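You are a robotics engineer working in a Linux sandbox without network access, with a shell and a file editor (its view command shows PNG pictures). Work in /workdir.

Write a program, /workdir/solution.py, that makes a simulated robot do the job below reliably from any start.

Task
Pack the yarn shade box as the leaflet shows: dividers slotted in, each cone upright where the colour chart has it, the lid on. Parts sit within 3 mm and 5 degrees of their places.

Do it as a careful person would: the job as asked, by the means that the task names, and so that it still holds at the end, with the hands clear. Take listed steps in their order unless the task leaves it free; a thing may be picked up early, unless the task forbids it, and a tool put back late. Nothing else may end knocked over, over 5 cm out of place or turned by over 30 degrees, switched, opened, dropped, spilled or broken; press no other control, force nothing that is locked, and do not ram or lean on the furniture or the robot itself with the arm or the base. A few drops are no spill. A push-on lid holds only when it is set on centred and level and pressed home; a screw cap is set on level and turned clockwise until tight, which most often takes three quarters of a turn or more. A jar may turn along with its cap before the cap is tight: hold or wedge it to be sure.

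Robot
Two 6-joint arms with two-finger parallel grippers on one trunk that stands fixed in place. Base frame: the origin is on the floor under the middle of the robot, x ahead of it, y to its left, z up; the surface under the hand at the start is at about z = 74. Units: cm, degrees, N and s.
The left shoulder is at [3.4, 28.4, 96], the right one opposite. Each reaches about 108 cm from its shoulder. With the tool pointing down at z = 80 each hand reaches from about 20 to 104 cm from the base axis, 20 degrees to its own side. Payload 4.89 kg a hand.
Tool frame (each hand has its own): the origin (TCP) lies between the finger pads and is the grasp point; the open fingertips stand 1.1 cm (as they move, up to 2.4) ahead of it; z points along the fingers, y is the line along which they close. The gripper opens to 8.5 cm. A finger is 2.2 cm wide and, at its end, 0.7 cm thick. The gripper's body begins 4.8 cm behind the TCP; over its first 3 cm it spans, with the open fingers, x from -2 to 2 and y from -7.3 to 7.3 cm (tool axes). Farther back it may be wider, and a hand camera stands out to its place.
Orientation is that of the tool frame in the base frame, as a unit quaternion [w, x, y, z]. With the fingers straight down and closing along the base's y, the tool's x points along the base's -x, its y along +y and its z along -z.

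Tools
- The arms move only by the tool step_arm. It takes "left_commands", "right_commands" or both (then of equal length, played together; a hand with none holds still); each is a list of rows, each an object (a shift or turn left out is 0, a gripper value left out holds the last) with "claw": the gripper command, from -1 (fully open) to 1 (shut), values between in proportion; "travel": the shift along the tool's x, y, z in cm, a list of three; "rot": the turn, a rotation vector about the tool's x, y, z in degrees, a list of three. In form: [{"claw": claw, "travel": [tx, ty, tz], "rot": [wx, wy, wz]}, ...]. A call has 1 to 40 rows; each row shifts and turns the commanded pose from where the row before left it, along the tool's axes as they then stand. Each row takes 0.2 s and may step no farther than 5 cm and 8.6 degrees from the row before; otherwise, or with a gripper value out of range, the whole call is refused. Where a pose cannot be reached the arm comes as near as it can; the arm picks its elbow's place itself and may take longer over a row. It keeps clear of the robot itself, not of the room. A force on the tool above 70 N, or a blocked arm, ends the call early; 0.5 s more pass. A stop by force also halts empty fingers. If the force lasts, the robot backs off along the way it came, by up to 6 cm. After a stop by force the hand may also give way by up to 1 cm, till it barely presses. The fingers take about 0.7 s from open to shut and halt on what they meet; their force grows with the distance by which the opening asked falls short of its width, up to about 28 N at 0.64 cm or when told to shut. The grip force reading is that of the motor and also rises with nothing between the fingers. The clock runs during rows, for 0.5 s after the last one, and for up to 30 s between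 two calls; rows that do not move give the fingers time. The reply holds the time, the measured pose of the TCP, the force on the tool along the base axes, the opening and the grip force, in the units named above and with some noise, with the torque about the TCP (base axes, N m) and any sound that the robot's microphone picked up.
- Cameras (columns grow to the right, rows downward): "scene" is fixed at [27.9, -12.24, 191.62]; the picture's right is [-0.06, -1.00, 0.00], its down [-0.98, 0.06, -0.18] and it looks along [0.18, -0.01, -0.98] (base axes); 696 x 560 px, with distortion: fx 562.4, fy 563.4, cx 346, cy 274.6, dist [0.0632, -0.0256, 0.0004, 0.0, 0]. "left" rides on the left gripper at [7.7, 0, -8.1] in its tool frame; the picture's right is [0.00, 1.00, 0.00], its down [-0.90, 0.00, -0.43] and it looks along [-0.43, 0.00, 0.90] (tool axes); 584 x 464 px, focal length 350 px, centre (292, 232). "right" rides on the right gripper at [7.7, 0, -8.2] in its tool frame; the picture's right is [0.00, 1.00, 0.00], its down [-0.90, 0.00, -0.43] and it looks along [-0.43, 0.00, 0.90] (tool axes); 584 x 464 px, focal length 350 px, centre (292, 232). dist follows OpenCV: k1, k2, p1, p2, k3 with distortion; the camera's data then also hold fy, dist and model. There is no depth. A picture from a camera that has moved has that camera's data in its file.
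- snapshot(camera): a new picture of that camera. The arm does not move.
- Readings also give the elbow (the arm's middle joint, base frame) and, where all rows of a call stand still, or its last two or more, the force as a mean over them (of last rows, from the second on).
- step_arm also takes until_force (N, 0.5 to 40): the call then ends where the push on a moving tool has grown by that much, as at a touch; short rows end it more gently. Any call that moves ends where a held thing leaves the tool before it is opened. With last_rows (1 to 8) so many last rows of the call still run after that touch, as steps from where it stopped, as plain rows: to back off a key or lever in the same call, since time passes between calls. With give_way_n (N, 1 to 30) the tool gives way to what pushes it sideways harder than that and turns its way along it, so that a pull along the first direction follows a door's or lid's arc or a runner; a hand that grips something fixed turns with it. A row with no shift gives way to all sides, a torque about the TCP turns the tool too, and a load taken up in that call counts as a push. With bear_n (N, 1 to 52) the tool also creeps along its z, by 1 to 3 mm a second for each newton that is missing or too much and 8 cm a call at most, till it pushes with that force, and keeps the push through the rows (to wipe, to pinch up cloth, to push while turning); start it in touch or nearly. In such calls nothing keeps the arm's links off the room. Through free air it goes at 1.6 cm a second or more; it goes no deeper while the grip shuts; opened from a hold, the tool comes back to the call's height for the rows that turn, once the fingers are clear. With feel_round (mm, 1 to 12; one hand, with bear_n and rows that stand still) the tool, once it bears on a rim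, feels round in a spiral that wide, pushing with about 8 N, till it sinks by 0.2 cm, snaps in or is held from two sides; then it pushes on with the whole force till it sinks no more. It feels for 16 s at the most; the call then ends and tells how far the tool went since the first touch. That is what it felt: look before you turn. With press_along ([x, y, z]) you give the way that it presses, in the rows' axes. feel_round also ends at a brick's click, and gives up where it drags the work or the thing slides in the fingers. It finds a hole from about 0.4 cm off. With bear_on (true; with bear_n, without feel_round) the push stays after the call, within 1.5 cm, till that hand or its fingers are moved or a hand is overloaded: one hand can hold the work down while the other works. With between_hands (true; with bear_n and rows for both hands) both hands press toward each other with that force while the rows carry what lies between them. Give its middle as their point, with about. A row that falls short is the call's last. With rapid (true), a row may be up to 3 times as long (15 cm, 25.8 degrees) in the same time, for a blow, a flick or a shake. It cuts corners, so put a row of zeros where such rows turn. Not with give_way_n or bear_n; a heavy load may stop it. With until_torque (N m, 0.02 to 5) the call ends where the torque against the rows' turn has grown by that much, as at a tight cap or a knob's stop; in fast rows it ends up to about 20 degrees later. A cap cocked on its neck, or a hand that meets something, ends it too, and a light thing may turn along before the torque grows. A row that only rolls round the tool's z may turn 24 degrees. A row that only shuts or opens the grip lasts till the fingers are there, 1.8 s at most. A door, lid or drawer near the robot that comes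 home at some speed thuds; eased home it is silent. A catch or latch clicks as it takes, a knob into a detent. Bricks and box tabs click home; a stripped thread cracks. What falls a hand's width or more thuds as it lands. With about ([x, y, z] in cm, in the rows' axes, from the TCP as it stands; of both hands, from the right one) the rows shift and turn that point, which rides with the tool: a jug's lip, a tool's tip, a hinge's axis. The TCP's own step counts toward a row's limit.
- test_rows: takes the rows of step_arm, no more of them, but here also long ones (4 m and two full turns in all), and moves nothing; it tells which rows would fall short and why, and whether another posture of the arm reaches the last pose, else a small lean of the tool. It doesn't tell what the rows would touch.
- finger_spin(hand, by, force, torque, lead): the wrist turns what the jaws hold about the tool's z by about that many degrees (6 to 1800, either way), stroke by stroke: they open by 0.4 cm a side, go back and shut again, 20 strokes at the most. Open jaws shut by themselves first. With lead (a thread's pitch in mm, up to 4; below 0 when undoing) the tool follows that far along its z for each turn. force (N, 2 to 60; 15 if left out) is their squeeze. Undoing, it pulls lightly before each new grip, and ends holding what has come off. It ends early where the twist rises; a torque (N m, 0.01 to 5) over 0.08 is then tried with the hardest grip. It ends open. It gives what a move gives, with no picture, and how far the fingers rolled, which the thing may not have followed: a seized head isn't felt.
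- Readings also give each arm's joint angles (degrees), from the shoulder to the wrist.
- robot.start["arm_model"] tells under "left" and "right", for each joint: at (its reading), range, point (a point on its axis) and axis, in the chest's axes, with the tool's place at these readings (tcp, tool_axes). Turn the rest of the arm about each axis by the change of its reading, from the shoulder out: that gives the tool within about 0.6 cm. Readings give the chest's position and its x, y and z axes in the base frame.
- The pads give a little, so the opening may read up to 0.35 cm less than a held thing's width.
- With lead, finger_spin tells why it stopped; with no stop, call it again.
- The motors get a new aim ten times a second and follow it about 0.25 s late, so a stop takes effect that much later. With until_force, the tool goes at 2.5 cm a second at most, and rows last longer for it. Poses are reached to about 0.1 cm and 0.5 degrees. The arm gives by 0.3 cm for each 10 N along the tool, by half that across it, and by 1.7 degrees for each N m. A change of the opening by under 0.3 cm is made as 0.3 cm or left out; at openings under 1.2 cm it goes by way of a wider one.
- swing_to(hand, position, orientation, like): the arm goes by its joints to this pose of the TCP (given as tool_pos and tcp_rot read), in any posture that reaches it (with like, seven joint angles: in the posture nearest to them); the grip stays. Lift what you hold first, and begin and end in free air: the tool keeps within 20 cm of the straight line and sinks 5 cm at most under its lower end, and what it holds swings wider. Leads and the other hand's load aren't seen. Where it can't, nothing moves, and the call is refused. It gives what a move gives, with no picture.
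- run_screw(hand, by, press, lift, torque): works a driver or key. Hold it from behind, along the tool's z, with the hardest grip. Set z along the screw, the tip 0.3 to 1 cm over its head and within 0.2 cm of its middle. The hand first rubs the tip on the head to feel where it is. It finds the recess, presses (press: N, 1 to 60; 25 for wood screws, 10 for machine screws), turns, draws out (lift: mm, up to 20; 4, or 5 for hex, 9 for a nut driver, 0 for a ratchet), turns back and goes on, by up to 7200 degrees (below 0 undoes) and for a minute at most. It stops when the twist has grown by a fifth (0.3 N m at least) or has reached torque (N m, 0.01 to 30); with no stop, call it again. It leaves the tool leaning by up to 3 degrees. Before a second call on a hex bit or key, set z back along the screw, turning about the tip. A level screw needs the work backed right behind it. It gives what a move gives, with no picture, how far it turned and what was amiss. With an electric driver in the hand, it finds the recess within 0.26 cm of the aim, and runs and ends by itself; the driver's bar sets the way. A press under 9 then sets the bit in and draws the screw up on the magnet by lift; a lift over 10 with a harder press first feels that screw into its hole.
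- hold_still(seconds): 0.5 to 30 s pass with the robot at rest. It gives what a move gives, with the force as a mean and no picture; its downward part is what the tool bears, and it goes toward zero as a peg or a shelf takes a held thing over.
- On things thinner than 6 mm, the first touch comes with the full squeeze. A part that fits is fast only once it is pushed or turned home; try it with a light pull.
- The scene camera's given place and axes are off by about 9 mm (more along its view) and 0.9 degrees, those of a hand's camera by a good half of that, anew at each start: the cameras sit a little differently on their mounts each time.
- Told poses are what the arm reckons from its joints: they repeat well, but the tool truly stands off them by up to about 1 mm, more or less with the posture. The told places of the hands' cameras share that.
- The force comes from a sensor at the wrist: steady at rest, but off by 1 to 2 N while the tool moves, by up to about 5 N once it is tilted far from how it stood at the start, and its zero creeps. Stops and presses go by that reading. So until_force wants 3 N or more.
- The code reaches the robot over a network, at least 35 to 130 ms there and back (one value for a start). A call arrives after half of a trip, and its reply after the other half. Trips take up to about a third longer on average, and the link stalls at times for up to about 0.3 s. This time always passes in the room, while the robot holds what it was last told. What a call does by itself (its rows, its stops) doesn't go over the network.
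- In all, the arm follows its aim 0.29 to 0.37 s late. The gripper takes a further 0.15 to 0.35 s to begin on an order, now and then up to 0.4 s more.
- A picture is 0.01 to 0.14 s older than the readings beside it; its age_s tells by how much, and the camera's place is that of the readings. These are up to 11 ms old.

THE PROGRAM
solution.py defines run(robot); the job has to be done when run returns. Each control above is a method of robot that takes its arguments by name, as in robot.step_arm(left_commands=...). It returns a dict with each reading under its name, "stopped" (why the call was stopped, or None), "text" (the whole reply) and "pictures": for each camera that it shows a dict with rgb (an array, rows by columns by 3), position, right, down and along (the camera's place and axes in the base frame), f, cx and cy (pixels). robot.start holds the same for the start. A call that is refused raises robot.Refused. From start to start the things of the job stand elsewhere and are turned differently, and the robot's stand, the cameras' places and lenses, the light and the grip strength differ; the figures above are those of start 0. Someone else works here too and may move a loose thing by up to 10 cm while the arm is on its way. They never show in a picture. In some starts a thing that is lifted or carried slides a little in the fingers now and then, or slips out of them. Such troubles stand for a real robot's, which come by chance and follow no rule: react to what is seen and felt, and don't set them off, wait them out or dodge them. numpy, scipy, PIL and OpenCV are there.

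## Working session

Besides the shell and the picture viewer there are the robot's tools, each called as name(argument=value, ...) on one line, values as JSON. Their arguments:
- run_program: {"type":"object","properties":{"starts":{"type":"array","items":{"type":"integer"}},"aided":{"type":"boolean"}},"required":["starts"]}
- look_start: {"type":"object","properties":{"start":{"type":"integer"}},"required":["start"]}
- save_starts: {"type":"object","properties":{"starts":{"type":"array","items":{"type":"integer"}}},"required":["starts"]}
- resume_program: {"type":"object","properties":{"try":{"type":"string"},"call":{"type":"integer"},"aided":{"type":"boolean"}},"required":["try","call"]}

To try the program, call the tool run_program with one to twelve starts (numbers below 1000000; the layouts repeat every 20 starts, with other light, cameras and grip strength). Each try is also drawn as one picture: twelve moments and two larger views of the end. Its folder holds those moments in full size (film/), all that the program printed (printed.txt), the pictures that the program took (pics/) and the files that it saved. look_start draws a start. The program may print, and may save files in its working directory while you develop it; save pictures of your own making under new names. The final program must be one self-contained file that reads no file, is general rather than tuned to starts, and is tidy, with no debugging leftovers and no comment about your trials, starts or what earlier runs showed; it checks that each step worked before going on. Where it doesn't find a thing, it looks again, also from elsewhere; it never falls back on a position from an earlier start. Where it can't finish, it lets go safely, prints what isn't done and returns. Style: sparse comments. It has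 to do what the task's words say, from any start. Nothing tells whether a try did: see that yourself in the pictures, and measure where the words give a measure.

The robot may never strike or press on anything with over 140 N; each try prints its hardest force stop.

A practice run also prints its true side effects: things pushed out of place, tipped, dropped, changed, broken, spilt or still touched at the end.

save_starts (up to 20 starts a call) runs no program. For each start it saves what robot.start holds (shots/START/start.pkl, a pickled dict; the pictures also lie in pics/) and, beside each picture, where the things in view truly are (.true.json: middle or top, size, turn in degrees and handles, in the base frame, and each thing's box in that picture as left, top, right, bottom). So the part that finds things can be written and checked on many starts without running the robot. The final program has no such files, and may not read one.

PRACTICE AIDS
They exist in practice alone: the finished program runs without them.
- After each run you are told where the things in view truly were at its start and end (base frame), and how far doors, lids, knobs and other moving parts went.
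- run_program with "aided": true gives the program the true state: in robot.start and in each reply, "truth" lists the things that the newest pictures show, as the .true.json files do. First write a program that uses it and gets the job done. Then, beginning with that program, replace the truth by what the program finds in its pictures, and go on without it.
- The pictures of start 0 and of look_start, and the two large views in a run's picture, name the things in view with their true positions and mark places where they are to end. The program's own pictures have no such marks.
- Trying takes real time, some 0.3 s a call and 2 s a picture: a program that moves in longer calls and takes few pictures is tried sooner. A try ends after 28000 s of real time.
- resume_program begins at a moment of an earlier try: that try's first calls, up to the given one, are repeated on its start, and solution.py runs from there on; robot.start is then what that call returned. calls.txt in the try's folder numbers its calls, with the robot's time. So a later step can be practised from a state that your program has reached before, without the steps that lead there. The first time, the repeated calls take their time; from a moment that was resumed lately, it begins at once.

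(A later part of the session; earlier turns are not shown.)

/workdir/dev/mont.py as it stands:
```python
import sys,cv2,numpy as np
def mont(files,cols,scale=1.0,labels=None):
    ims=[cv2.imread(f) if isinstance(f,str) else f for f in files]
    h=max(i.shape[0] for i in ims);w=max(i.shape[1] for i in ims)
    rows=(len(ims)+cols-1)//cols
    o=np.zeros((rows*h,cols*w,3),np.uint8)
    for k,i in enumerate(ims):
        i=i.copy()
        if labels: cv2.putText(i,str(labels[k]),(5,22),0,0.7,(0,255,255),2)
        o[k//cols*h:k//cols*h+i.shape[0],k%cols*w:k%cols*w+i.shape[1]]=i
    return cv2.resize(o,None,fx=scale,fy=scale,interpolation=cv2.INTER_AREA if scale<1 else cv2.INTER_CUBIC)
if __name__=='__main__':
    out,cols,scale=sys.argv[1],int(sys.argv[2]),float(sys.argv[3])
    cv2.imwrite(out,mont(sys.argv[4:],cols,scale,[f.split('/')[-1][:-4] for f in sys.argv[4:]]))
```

```bash
cd /workdir; ls runs/003_start0 runs/003_start0/pics | head -90; head -c 6000 runs/003_start0/printed.txt; head -20 runs/003_start0/calls.txt
```

```text
runs/003_start0:
calls.txt
film
film.png
log.pkl
pics
printed.txt
solution.py

runs/003_start0/pics:
000_left.json
000_left.png
000_right.json
000_right.png
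000_scene.json
000_scene.png
003_right.json
003_right.png
006_right.json
006_right.png
008_right.json
008_right.png
011_right.json
011_right.png
013_right.json
013_right.png
016_right.json
016_right.png
018_right.json
018_right.png
021_right.json
021_right.png
023_right.json
023_right.png
025_right.json
025_right.png
028_right.json
028_right.png
030_right.json
030_right.png
033_right.json
033_right.png
035_right.json
035_right.png
037_right.json
037_right.png
040_right.json
040_right.png
042_right.json
042_right.png
044_right.json
044_right.png
047_right.json
047_right.png
049_scene.json
049_scene.png
051_left.json
051_left.png
053_left.json
053_left.png
056_left.json
056_left.png
058_left.json
058_left.png
062_left.json
062_left.png
065_left.json
065_left.png
069_left.json
069_left.png
072_left.json
072_left.png
076_left.json
076_left.png
/workdir/runs/003_start0 ['.link', 'solution.py', 'printed.txt', 'pics'] 3.13.15 (main, Aug  5 2026, 12:25:43) [GCC 15.3.0] 2
['Refused', 'start']
left 7 err [-0.07  0.    0.07] [ 0.34 -0.11  0.  ] None [] 2.1 1.79 [-24.7, -16.1, 0.0, 117.2, 101.0, 89.7, -24.7] 8.53
time: 2.1
left_tool_pos: [44.93, 45.0, 105.07]
left_tcp_rot: [0.001, 0.0, 1.0, -0.003]
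left_force: [0.3, -0.2, 0.9]
left_moment: [0.04, 0.05, 0.01]
left_grip_width: 8.53
left_grip_force: 0.1
left_joint angles: [-24.7, -16.1, 0.0, 117.2, 101.0, 89.7, -24.7]
left_elbow: [-4.4, 36.4, 136.81]
right_tool_pos: [52.26, -20.33, 102.17]
right_tcp_rot: [0.0, 0.0, 1.0, 0.0]
right_force: [-0.2, -0.3, 0.0]
right_moment: [0.04, -0.02, 0.01]
right_grip_width: 8.53
right_grip_force: 0.0
right_joint angles: [9.9, 2.7, 0.0, 105.3, 108.0, 90.0, 9.9]
right_elbow: [7.81, -41.0, 138.5]
left joints allow a turn about the tool's z of: [150.0, -200.0]
chest position: [0.01, 0.01, 96.02]
chest axes: [[1.0, 0.0001, 0.0001], [-0.0001, 1.0, 0.0], [-0.0001, 0.0, 1.0]]
right 5 err [-0.02 -0.01  0.11] [-0.01  0.07 -0.28] None [] 4.7 2.04 [14.6, 33.5, 0.0, 66.0, 79.0, 75.3, 33.7] 8.53
taken
{'position': array([ 59.07,  -5.95, 110.17]), 'right': array([0.3721, 0.9282, 0.0024]), 'down': array([ 0.9281, -0.3721,  0.0063]), 'along': array([ 0.0067, -0.    , -1.    ]), 'f': 350.0, 'cx': 292.0, 'cy': 232.0, 'age_s': 0.113}
right 4 err [ 0.09  0.07 -0.09] [ 0.09 -0.13  0.26] None [] 7.2 2.07 [25.0, 20.9, 0.0, 93.9, 114.8, 90.2, 47.3] 8.53
right 12 err [-0.02 -0.03 -0.01] [ 0.03  0.16 -0.08] None [] 10.3 2.31 [19.1, 19.1, 0.0, 96.3, 115.3, 90.1, -48.9] 8.53
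right 7 err [-0.05  0.    0.03] [-0.12 -0.2   0.26] None [] 12.5 1.56 [18.1, 23.2, 0.0, 90.5, 113.5, 89.8, -99.6] 8.53
right 18 err [-0.01 -0.07  0.01] [ 0.05 -0.36 -0.1 ] None [] 16.8 3.31 [25.0, 20.6, 0.0, 94.3, 115.1, 90.3, 47.0] 8.53
right 12 err [ 0.05 -0.02  0.02] [ 0.22 -0.13  0.02] None [] 20.0 2.55 [24.7, 28.4, 0.0, 82.5, 110.6, 89.9, 136.8] 8.53
right 12 err [ 0.02  0.06 -0.03] [ 0.   -0.17 -0.53] None [] 23.1 2.36 [14.7, 36.6, 0.0, 73.4, 89.6, 75.5, 33.6] 8.53
right 6 err [ 0.02  0.09 -0.01] [-0.07  0.07  0.27] None [] 25.1 1.52 [35.9, 18.0, 0.0, 107.9, 136.9, 106.7, 56.6] 8.53
right 9 err [-0.09  0.03  0.06] [-0.36 -0.29  0.04] None [] 27.7 1.77 [-7.2, 3.6, 0.0, 108.7, 87.7, 92.7, -6.5] 8.53
right 6 err [-0.01 -0.1   0.05] [ 0.28  0.3  -0.4 ] None [] 29.6 1.4 [-17.8, -36.3, 0.0, 158.5, 141.1, 84.4, -17.1] 8.53
right 12 err [-0.04  0.    0.07] [-0.   -0.16  0.08] None [] 32.8 2.55 [-14.2, -12.0, 0.0, 135.8, 123.7, 89.9, -104.1] 8.53
right 7 err [ 0.01 -0.08 -0.05] [-0.05 -0.01  0.24] None [] 34.9 1.64 [-19.1, 2.4, 0.0, 117.1, 105.4, 84.8, -159.5] 8.53
right 18 err [-0.   -0.02 -0.06] [ 0.11 -0.34 -0.11] None [] 39.3 3.16 [-11.2, -22.5, 0.0, 136.6, 114.4, 90.0, -11.3] 8.53
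right 6 err [ 0.02  0.03 -0.08] [-0.23  0.46 -0.23] None [] 41.4 1.77 [-6.8, 10.1, 0.0, 101.9, 111.5, 89.8, -7.0] 8.53
right 3 err [-0.01 -0.01 -0.04] [ 0.02 -0.15  0.11] None [] 42.8 1.14 [-9.3, -3.2, 0.0, 129.4, 146.0, 86.8, -8.7] 8.53
right 12 err [-0.02  0.02  0.  ] [-0.08  0.08  0.16] None [] 45.9 2.37 [-11.1, 16.1, 0.0, 94.3, 110.3, 90.1, -101.0] 8.53
right 12 err [-0.03  0.04  0.04] [ 0.08  0.05 -0.24] None [] 49.1 2.35 [3.8, 8.5, 0.0, 86.1, 109.5, 91.0, 3.5] 8.53
right 5 err [ 0.05 -0.1   0.04] [ 0.22  0.04 -0.05] None [] 50.8 1.36 [9.9, 24.7, 0.0, 90.0, 139.2, 94.3, 9.1] 8.53
right 4 err [-0.08  0.07 -0.04] [-0.67 -0.07  0.15] None [] 52.4 1.15 [-3.5, 19.8, 0.0, 97.4, 142.2, 87.9, -3.0] 8.53
right 9 err [0.02 0.12 0.03] [ 0.34 -0.34  0.11] None [] 55.0 1.99 [-24.1, -16.2, 0.0, 117.4, 101.6, 90.1, -24.0] 8.53
left 8 err [ 0.07  0.02 -0.05] [-0.46  0.    0.  ] None [] 57.3 1.8 [12.5, 12.1, 0.0, 111.7, 123.8, 90.4, 12.6] 8.53
left 4 err [-0.03 -0.04 -0.01] [ 0.22 -0.27 -0.06] None [] 58.9 1.24 [19.0, 8.1, 0.0, 141.0, 178.1, 99.2, 16.7] 8.53
left 7 err [ 0.06  0.1  -0.05] [0.34 0.18 0.07] None [] 61.2 1.66 [3.9, 22.7, 0.0, 62.5, 60.1, 88.0, 3.5] 8.53
left 12 err [ 0.08 -0.01 -0.02] [ 0.25  0.07 -0.03] None [] 64.3 2.27 [19.0, 11.6, 0.0, 81.0, 83.7, 113.5, -69.1] 8.53
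left 12 err [-0.03 -0.04  0.07] [-0.23 -0.11  0.34] None [] 67.5 2.35 [5.4, 5.2, 0.0, 105.8, 111.1, 90.2, 5.2] 6.45
-0.5 6.45
left 2 err [ 0.    0.11 -0.05] [0.23 0.   0.  ] None [] 70.8 1.23 [5.1, 5.2, 0.0, 106.0, 111.2, 89.8, 5.1] 4.24
0 4.24
left 2 err [ 0.   -0.01 -0.04] [ 0.23  0.   -0.46] None [] 74.2 1.43 [5.2, 5.2, 0.0, 106.0, 111.2, 89.8, 5.7] 2.13
0.5 2.13
left 2 err [ 0.   -0.03  0.02] [-0.34 -0.11  0.  ] None [] 76.9 0.91 [5.4, 5.3, 0.0, 105.8, 111.1, 90.3, 5.5] 0.88
0.8 0.88
left 2 err [ 0.   -0.04 -0.06] [-0.34 -0.11  0.  ] None [] 79.6 0.88 [5.4, 5.3, 0.0, 105.9, 111.2, 90.3, 5.5] 0.0
1.0 0.0
1 2.1 s step_arm
2 4.7 s step_arm
3 4.7 s snapshot
4 7.2 s step_arm
5 7.2 s snapshot
6 10.3 s step_arm
7 10.4 s snapshot
8 12.5 s step_arm
9 12.6 s snapshot
10 16.8 s step_arm
11 16.9 s snapshot
12 20.0 s step_arm
13 20.1 s snapshot
14 23.1 s step_arm
15 23.2 s snapshot
16 25.1 s step_arm
17 25.2 s snapshot
18 27.7 s step_arm
19 27.7 s snapshot
20 29.6 s step_arm
```

```bash
cd /workdir; P=runs/003_start0/pics; python3 dev/mont.py dev/m0.png 3 1.1 $P/003_right.png $P/006_right.png $P/008_right.png $P/011_right.png $P/016_right.png $P/018_right.png $P/021_right.png $P/023_right.png $P/025_right.png; python3 dev/mont.py dev/m1.png 3 1.1 $P/028_right.png $P/030_right.png $P/033_right.png $P/035_right.png $P/037_right.png $P/040_right.png $P/042_right.png $P/044_right.png $P/047_right.png;  python3 dev/mont.py dev/m2.png 3 1.1 $P/05[1368]_left.png $P/06*_left.png $P/07*_left.png
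```

```text
(no output)
```

View /workdir/dev/m0.png

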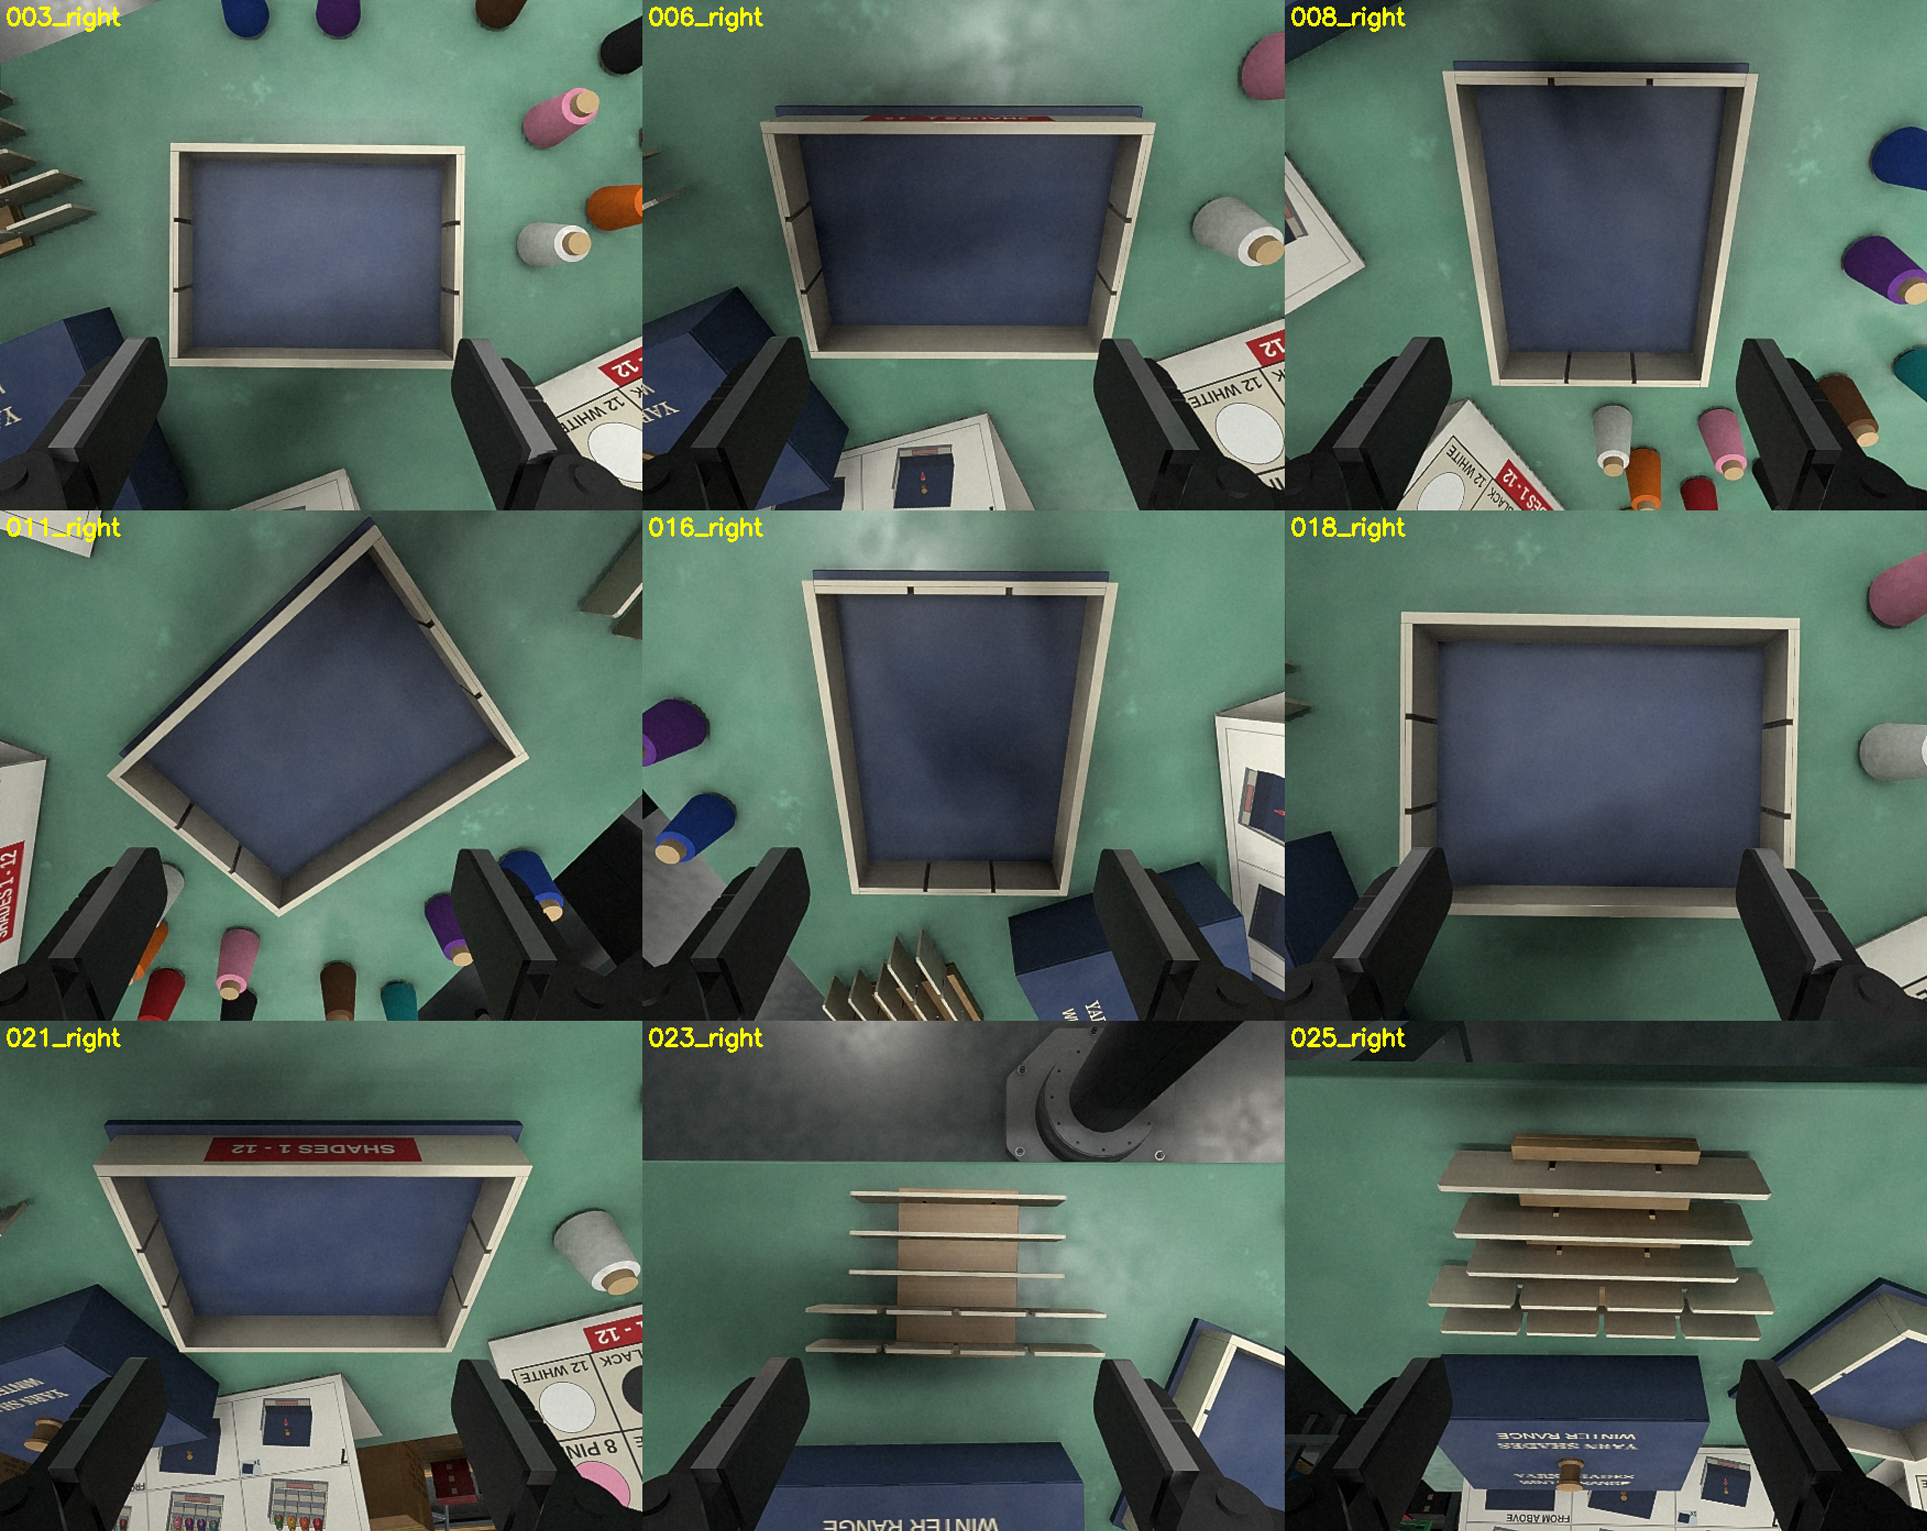

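View /workdir/dev/m1.png

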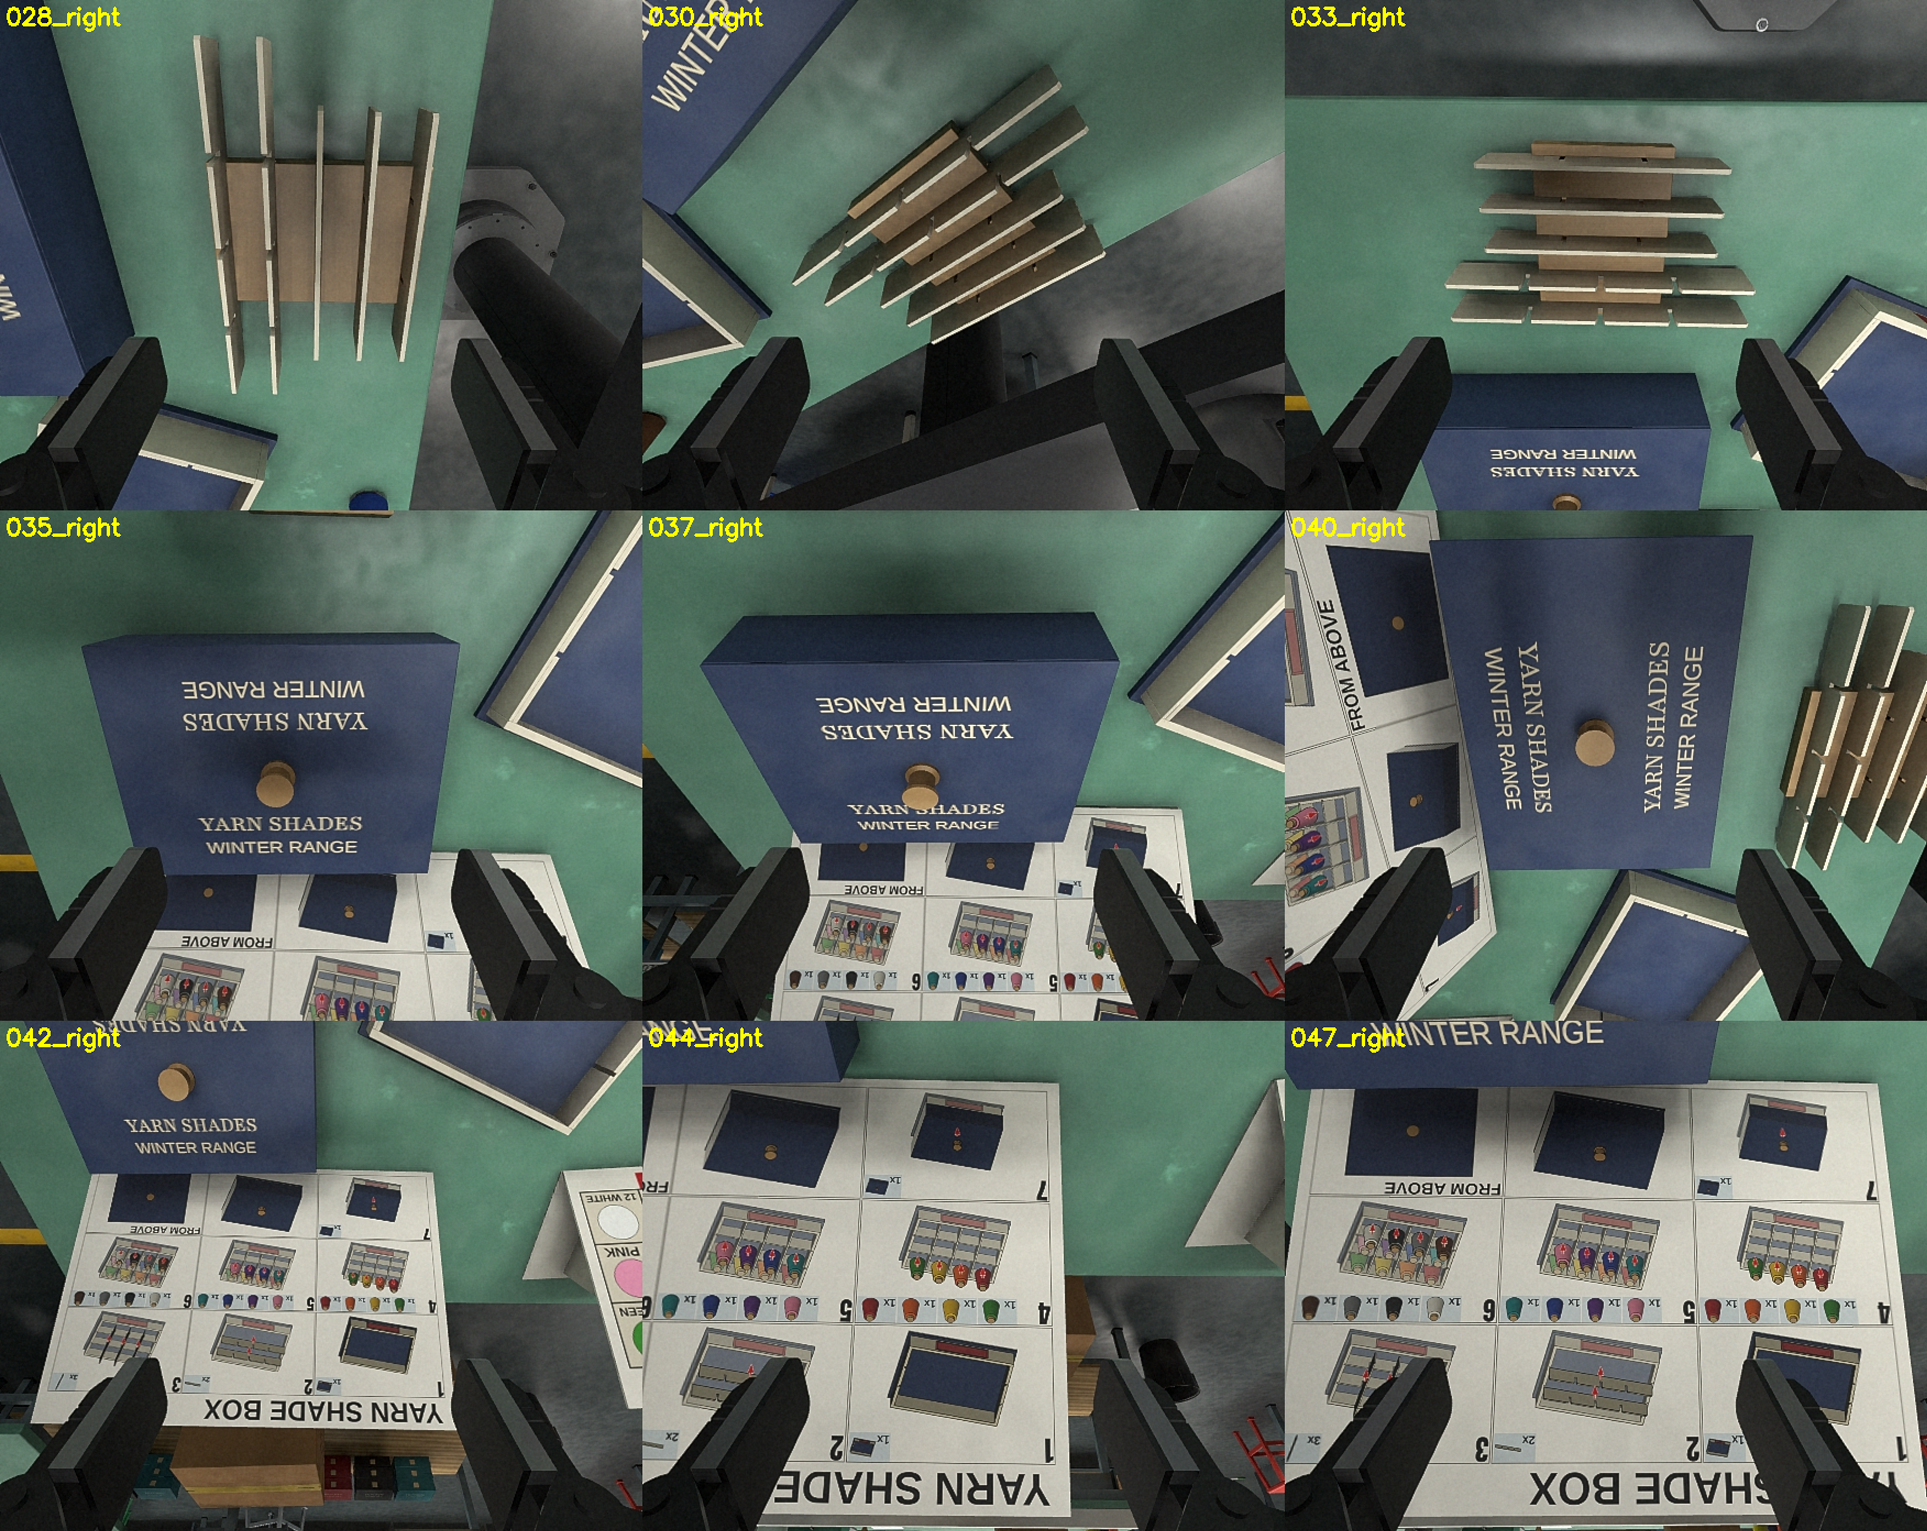

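View /workdir/dev/m2.png

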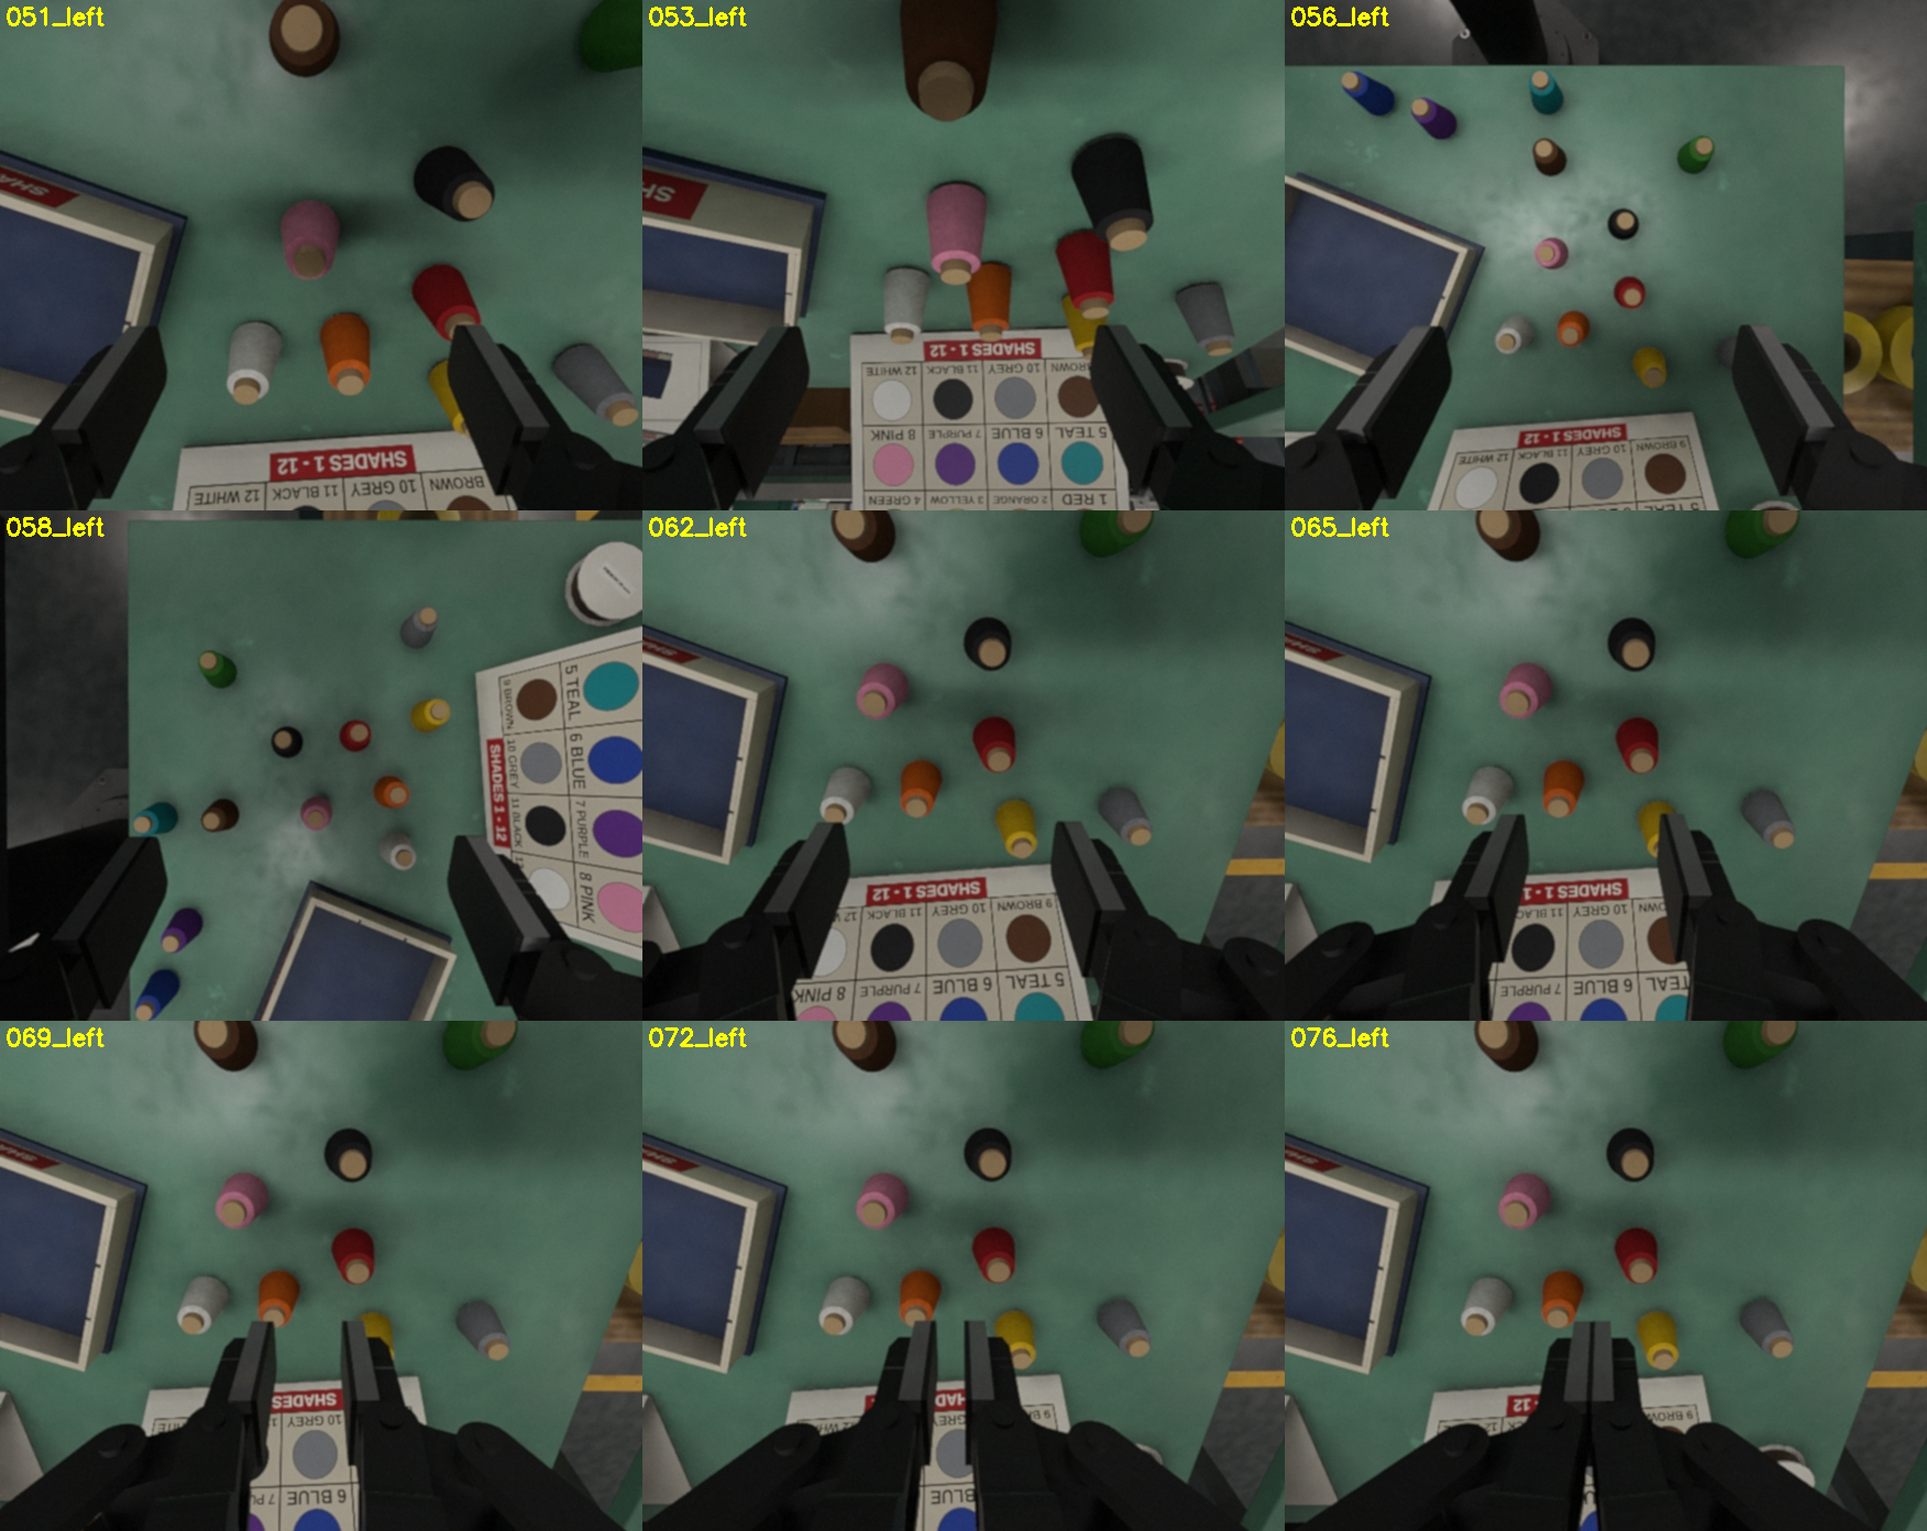

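```bash
cd /workdir; python3 -c "
import sys; sys.path.insert(0,'dev')
from mont import *
P='runs/003_start0/pics/'
def c(n,x,y,w,h,s): return cv2.resize(cv2.imread(P+n+'_right.png')[y:y+h,x:x+w],None,fx=s,fy=s,interpolation=cv2.INTER_CUBIC)
cv2.imwrite('dev/a.png',np.vstack([c('025',120,90,350,210,4),c('016',130,40,350,60,4),c('018',400,160,175,70,8)]))
"
```

```text
(no output)
```

View /workdir/dev/a.png

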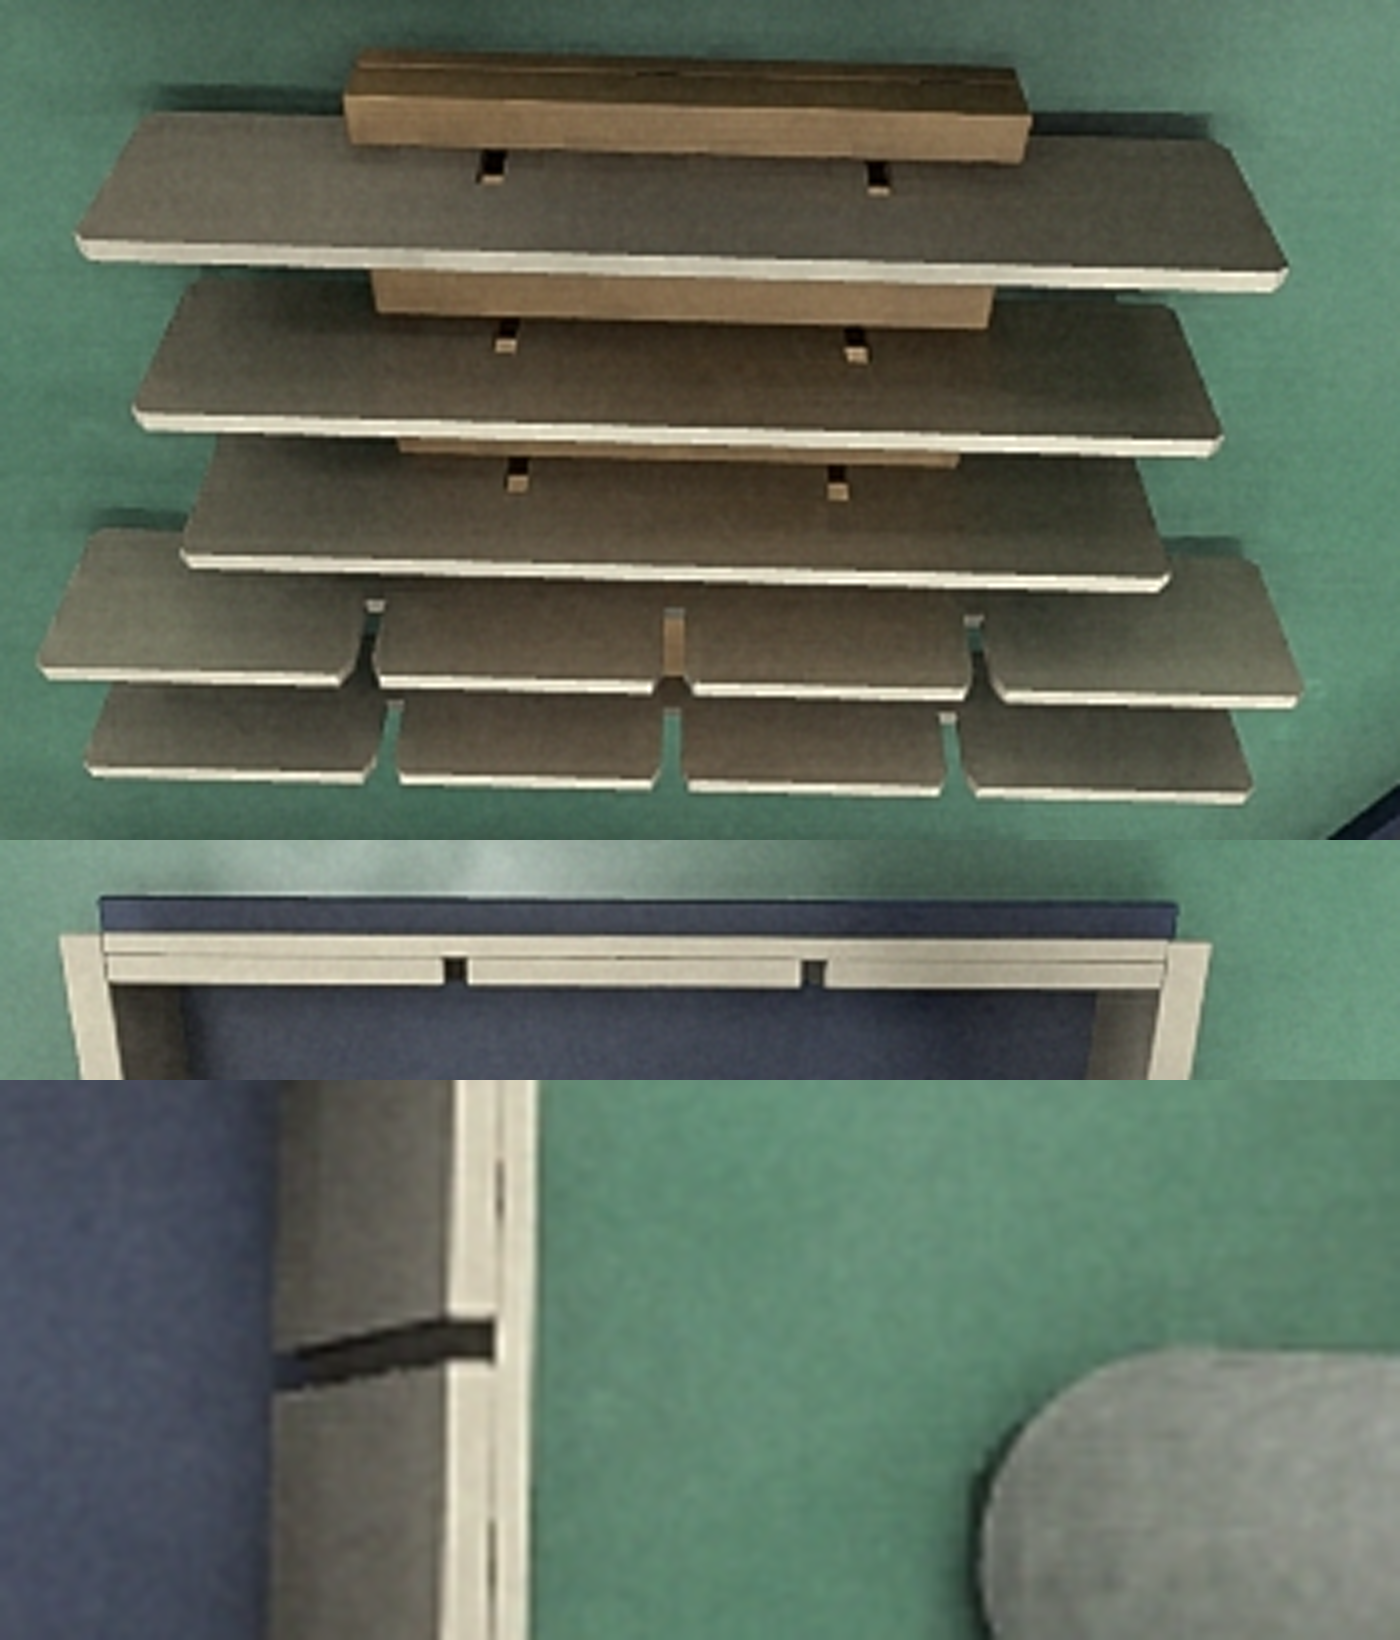

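```bash
cd /workdir; cat > solution.py <<'E'
import numpy as np, pickle, time, os, sys
from scipy.spatial.transform import Rotation as Rot

def run(robot):
    S = {'r': robot.start}
    h='right'
    def pose():
        q = S['r'][h+'_tcp_rot']
        return np.array(S['r'][h+'_tool_pos']), Rot.from_quat([q[1],q[2],q[3],q[0]])
    P0,R0=pose()
    cum=np.zeros(6)
    def st(tr=(0,0,0),rot=(0,0,0),n=1,tag='',**k):
        t=time.time()
        S['r']=robot.step_arm(right_commands=[{'travel':[x/n for x in tr],'rot':[x/n for x in rot]}]*n,**k)
        cum[:3]+=tr; cum[3:]+=rot
        show(tag+str(tr)+str(rot),t)
    def show(tag,t):
        p,R=pose()
        print(f'{tag:36s}', 'cmd',cum.round(2),'meas',R0.inv().apply(p-P0).round(2),np.degrees((R0.inv()*R).as_rotvec()).round(2),S['r'][h+'_joint angles'],S['r'][h+'_force'],S['r'][h+'_moment'],S['r']['time'],round(time.time()-t,1))
    np.set_printoptions(suppress=True,linewidth=200)
    st((0,0,10),n=4)
    for i in range(3): st()
    t=time.time(); S['r']=robot.hold_still(seconds=2); show('hold',t)
    for i in range(8): st((0,0.03,0))
    for i in range(8): st((0,-0.03,0))
    for i in range(8): st(rot=(0,0,0.15))
    for i in range(8): st(rot=(0,0,-0.15))
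    for i in range(3):
        st((0,2,0),n=2); st((0,-2,0),n=2)
    for i in range(3):
        st((0,0,-3),n=2); st((0,0,3),n=2)
    for i in range(2):
        st((0,0,-3),n=10); st((0,0,3),n=10)
    for i in range(2):
        st(rot=(0,0,5),n=2); st(rot=(0,0,-5),n=2)
    for i in range(6): st((0,0,0.3))
    t=time.time(); r=robot.snapshot(camera='right'); print(time.time()-t); a=r['pictures']['right']['rgb']; print(time.time()-t, type(r['pictures']['right']), list(r))
E
```

```text
(no output)
```

run_program(starts=[0])

```text
start 0: the program ran to its end; ended at 68 s after 64 calls; force stops 0; side effects: none; picture: runs/004_start0/film.png
truly, at the start (base frame, cm): shade box middle [59.3, -5.9, 76.2], turned -112.0 degrees; long divider middle [44.8, -34.7, 76.4], turned -91.0 degrees; long divider middle [47.8, -34.7, 76.4], turned -91.0 degrees; short divider middle [35.8, -34.5, 76.4], turned -91.0 degrees; short divider middle [38.8, -34.6, 76.4], turned -91.0 degrees; short divider middle [41.8, -34.6, 76.4], turned -91.0 degrees; sample cone middle [60.8, 27.5, 77.0], turned 13.0 degrees; sample cone middle [65.1, 20.5, 77.0], turned 109.0 degrees; sample cone middle [69.7, 29.9, 77.0], turned 127.0 degrees; sample cone middle [43.9, 35.5, 77.0], turned 120.0 degrees; sample cone middle [36.5, 17.3, 77.0], turned -157.0 degrees; sample cone middle [36.6, -3.8, 77.0], turned 83.0 degrees; sample cone middle [39.6, 3.9, 77.0], turned -167.0 degrees; sample cone middle [55.9, 17.9, 77.0], turned -26.0 degrees; sample cone middle [44.2, 17.7, 77.0], turned -75.0 degrees; sample cone middle [68.4, 40.5, 77.0], turned 131.0 degrees
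truly, at the end (base frame, cm): shade box middle [59.3, -5.9, 76.2], turned -112.0 degrees; long divider middle [44.8, -34.7, 76.4], turned -91.0 degrees; long divider middle [47.8, -34.7, 76.4], turned -91.0 degrees; short divider middle [35.8, -34.5, 76.4], turned -91.0 degrees; short divider middle [38.8, -34.6, 76.4], turned -91.0 degrees; short divider middle [41.8, -34.6, 76.4], turned -91.0 degrees; sample cone middle [60.8, 27.5, 77.0], turned 13.0 degrees; sample cone middle [65.1, 20.5, 77.0], turned 109.0 degrees; sample cone middle [69.7, 29.9, 77.0], turned 127.0 degrees; sample cone middle [43.9, 35.5, 77.0], turned 120.0 degrees; sample cone middle [36.5, 17.3, 77.0], turned -157.0 degrees; sample cone middle [36.6, -3.8, 77.0], turned 83.0 degrees; sample cone middle [39.6, 3.9, 77.0], turned -167.0 degrees; sample cone middle [55.9, 17.9, 77.0], turned -26.0 degrees; sample cone middle [44.2, 17.7, 77.0], turned -75.0 degrees; sample cone middle [68.4, 40.5, 77.0], turned 131.0 degrees
.0] 53.4 2.4
(0, 0, -3)(0, 0, 0)                  cmd [ 0.  0.  7.  0.  0. -0.] meas [ 0.04 -0.03  6.94] [0. 0. 0.] [9.8, 6.6, 0.0, 112.2, 118.8, 90.0, 9.9] [-0.9, -0.2, -0.4] [0.03, -0.14, -0.01] 56.0 2.0
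(0, 0, 3)(0, 0, 0)                   cmd [ 0.  0. 10.  0.  0. -0.] meas [ 0.03 -0.03  9.99] [0. 0. 0.] [9.8, 8.9, 0.0, 114.6, 123.5, 90.0, 9.9] [-0.9, 0.0, -0.3] [0.0, -0.14, 0.0] 58.7 2.3
(0, 0, 0)(0, 0, 5)                   cmd [ 0.  0. 10.  0.  0.  5.] meas [ 0.03 -0.03  9.98] [0.   0.   5.16] [9.8, 8.8, 0.0, 114.6, 123.5, 90.0, 15.0] [-0.1, -0.5, 0.2] [0.07, -0.02, 0.0] 59.8 0.9
(0, 0, 0)(0, 0, -5)                  cmd [ 0.  0. 10.  0.  0.  0.] meas [ 0.03 -0.03  9.98] [0.   0.   0.11] [9.8, 8.8, 0.0, 114.6, 123.5, 90.0, 9.9] [0.0, -0.6, 0.3] [0.09, -0.01, 0.02] 60.9 0.8
(0, 0, 0)(0, 0, 5)                   cmd [ 0.  0. 10.  0.  0.  5.] meas [ 0.03 -0.03  9.98] [0.   0.   4.93] [9.8, 8.8, 0.0, 114.6, 123.5, 90.0, 14.7] [0.1, -0.4, 0.3] [0.07, 0.02, -0.01] 62.0 0.9
(0, 0, 0)(0, 0, -5)                  cmd [ 0.  0. 10.  0.  0.  0.] meas [ 0.03 -0.03  9.98] [0.   0.   0.11] [9.8, 8.8, 0.0, 114.6, 123.5, 90.0, 10.0] [-0.3, -0.2, 0.0] [0.03, -0.06, 0.0] 63.0 1.2
(0, 0, 0.3)(0, 0, 0)                 cmd [ 0.   0.  10.3  0.   0.   0. ] meas [ 0.02 -0.04 10.27] [0.   0.   0.23] [9.8, 9.1, 0.0, 114.8, 123.9, 90.0, 10.0] [-0.5, -0.9, -0.3] [0.13, -0.08, 0.01] 63.9 0.7
(0, 0, 0.3)(0, 0, 0)                 cmd [ 0.   0.  10.6  0.   0.   0. ] meas [ 0.01 -0.05 10.58] [0.   0.   0.23] [9.8, 9.4, 0.0, 115.1, 124.4, 90.0, 10.0] [-0.6, -0.4, 0.0] [0.05, -0.1, 0.0] 64.8 0.7
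(0, 0, 0.3)(0, 0, 0)                 cmd [ 0.   0.  10.9  0.   0.   0. ] meas [ 0.02 -0.05 10.91] [0.   0.   0.23] [9.8, 9.6, 0.0, 115.3, 125.0, 90.0, 10.0] [-0.1, -0.3, 0.0] [0.04, -0.02, -0.01] 65.7 0.7
(0, 0, 0.3)(0, 0, 0)                 cmd [ 0.   0.  11.2  0.   0.   0. ] meas [ 0.02 -0.05 11.22] [0.   0.   0.23] [9.8, 9.9, 0.0, 115.5, 125.4, 90.0, 10.0] [-0.3, -0.6, -0.3] [0.08, -0.05, -0.01] 66.6 0.8
(0, 0, 0.3)(0, 0, 0)                 cmd [ 0.   0.  11.5  0.   0.   0. ] meas [ 0.01 -0.06 11.53] [0.   0.   0.23] [9.8, 10.2, 0.0, 115.7, 125.9, 90.0, 10.0] [0.0, 0.2, 0.2] [-0.02, -0.01, 0.01] 67.5 0.7
(0, 0, 0.3)(0, 0, 0)                 cmd [ 0.   0.  11.8  0.   0.   0. ] meas [ 0.02 -0.03 11.75] [0.   0.   0.23] [9.8, 10.4, 0.0, 115.9, 126.3, 90.0, 10.0] [0.3, -0.6, 0.0] [0.08, 0.03, 0.0] 68.4 1.0
0.5072641372680664
0.5072977542877197 <class 'dict'> ['stopped', 'text', 'taken', 'pictures']
```

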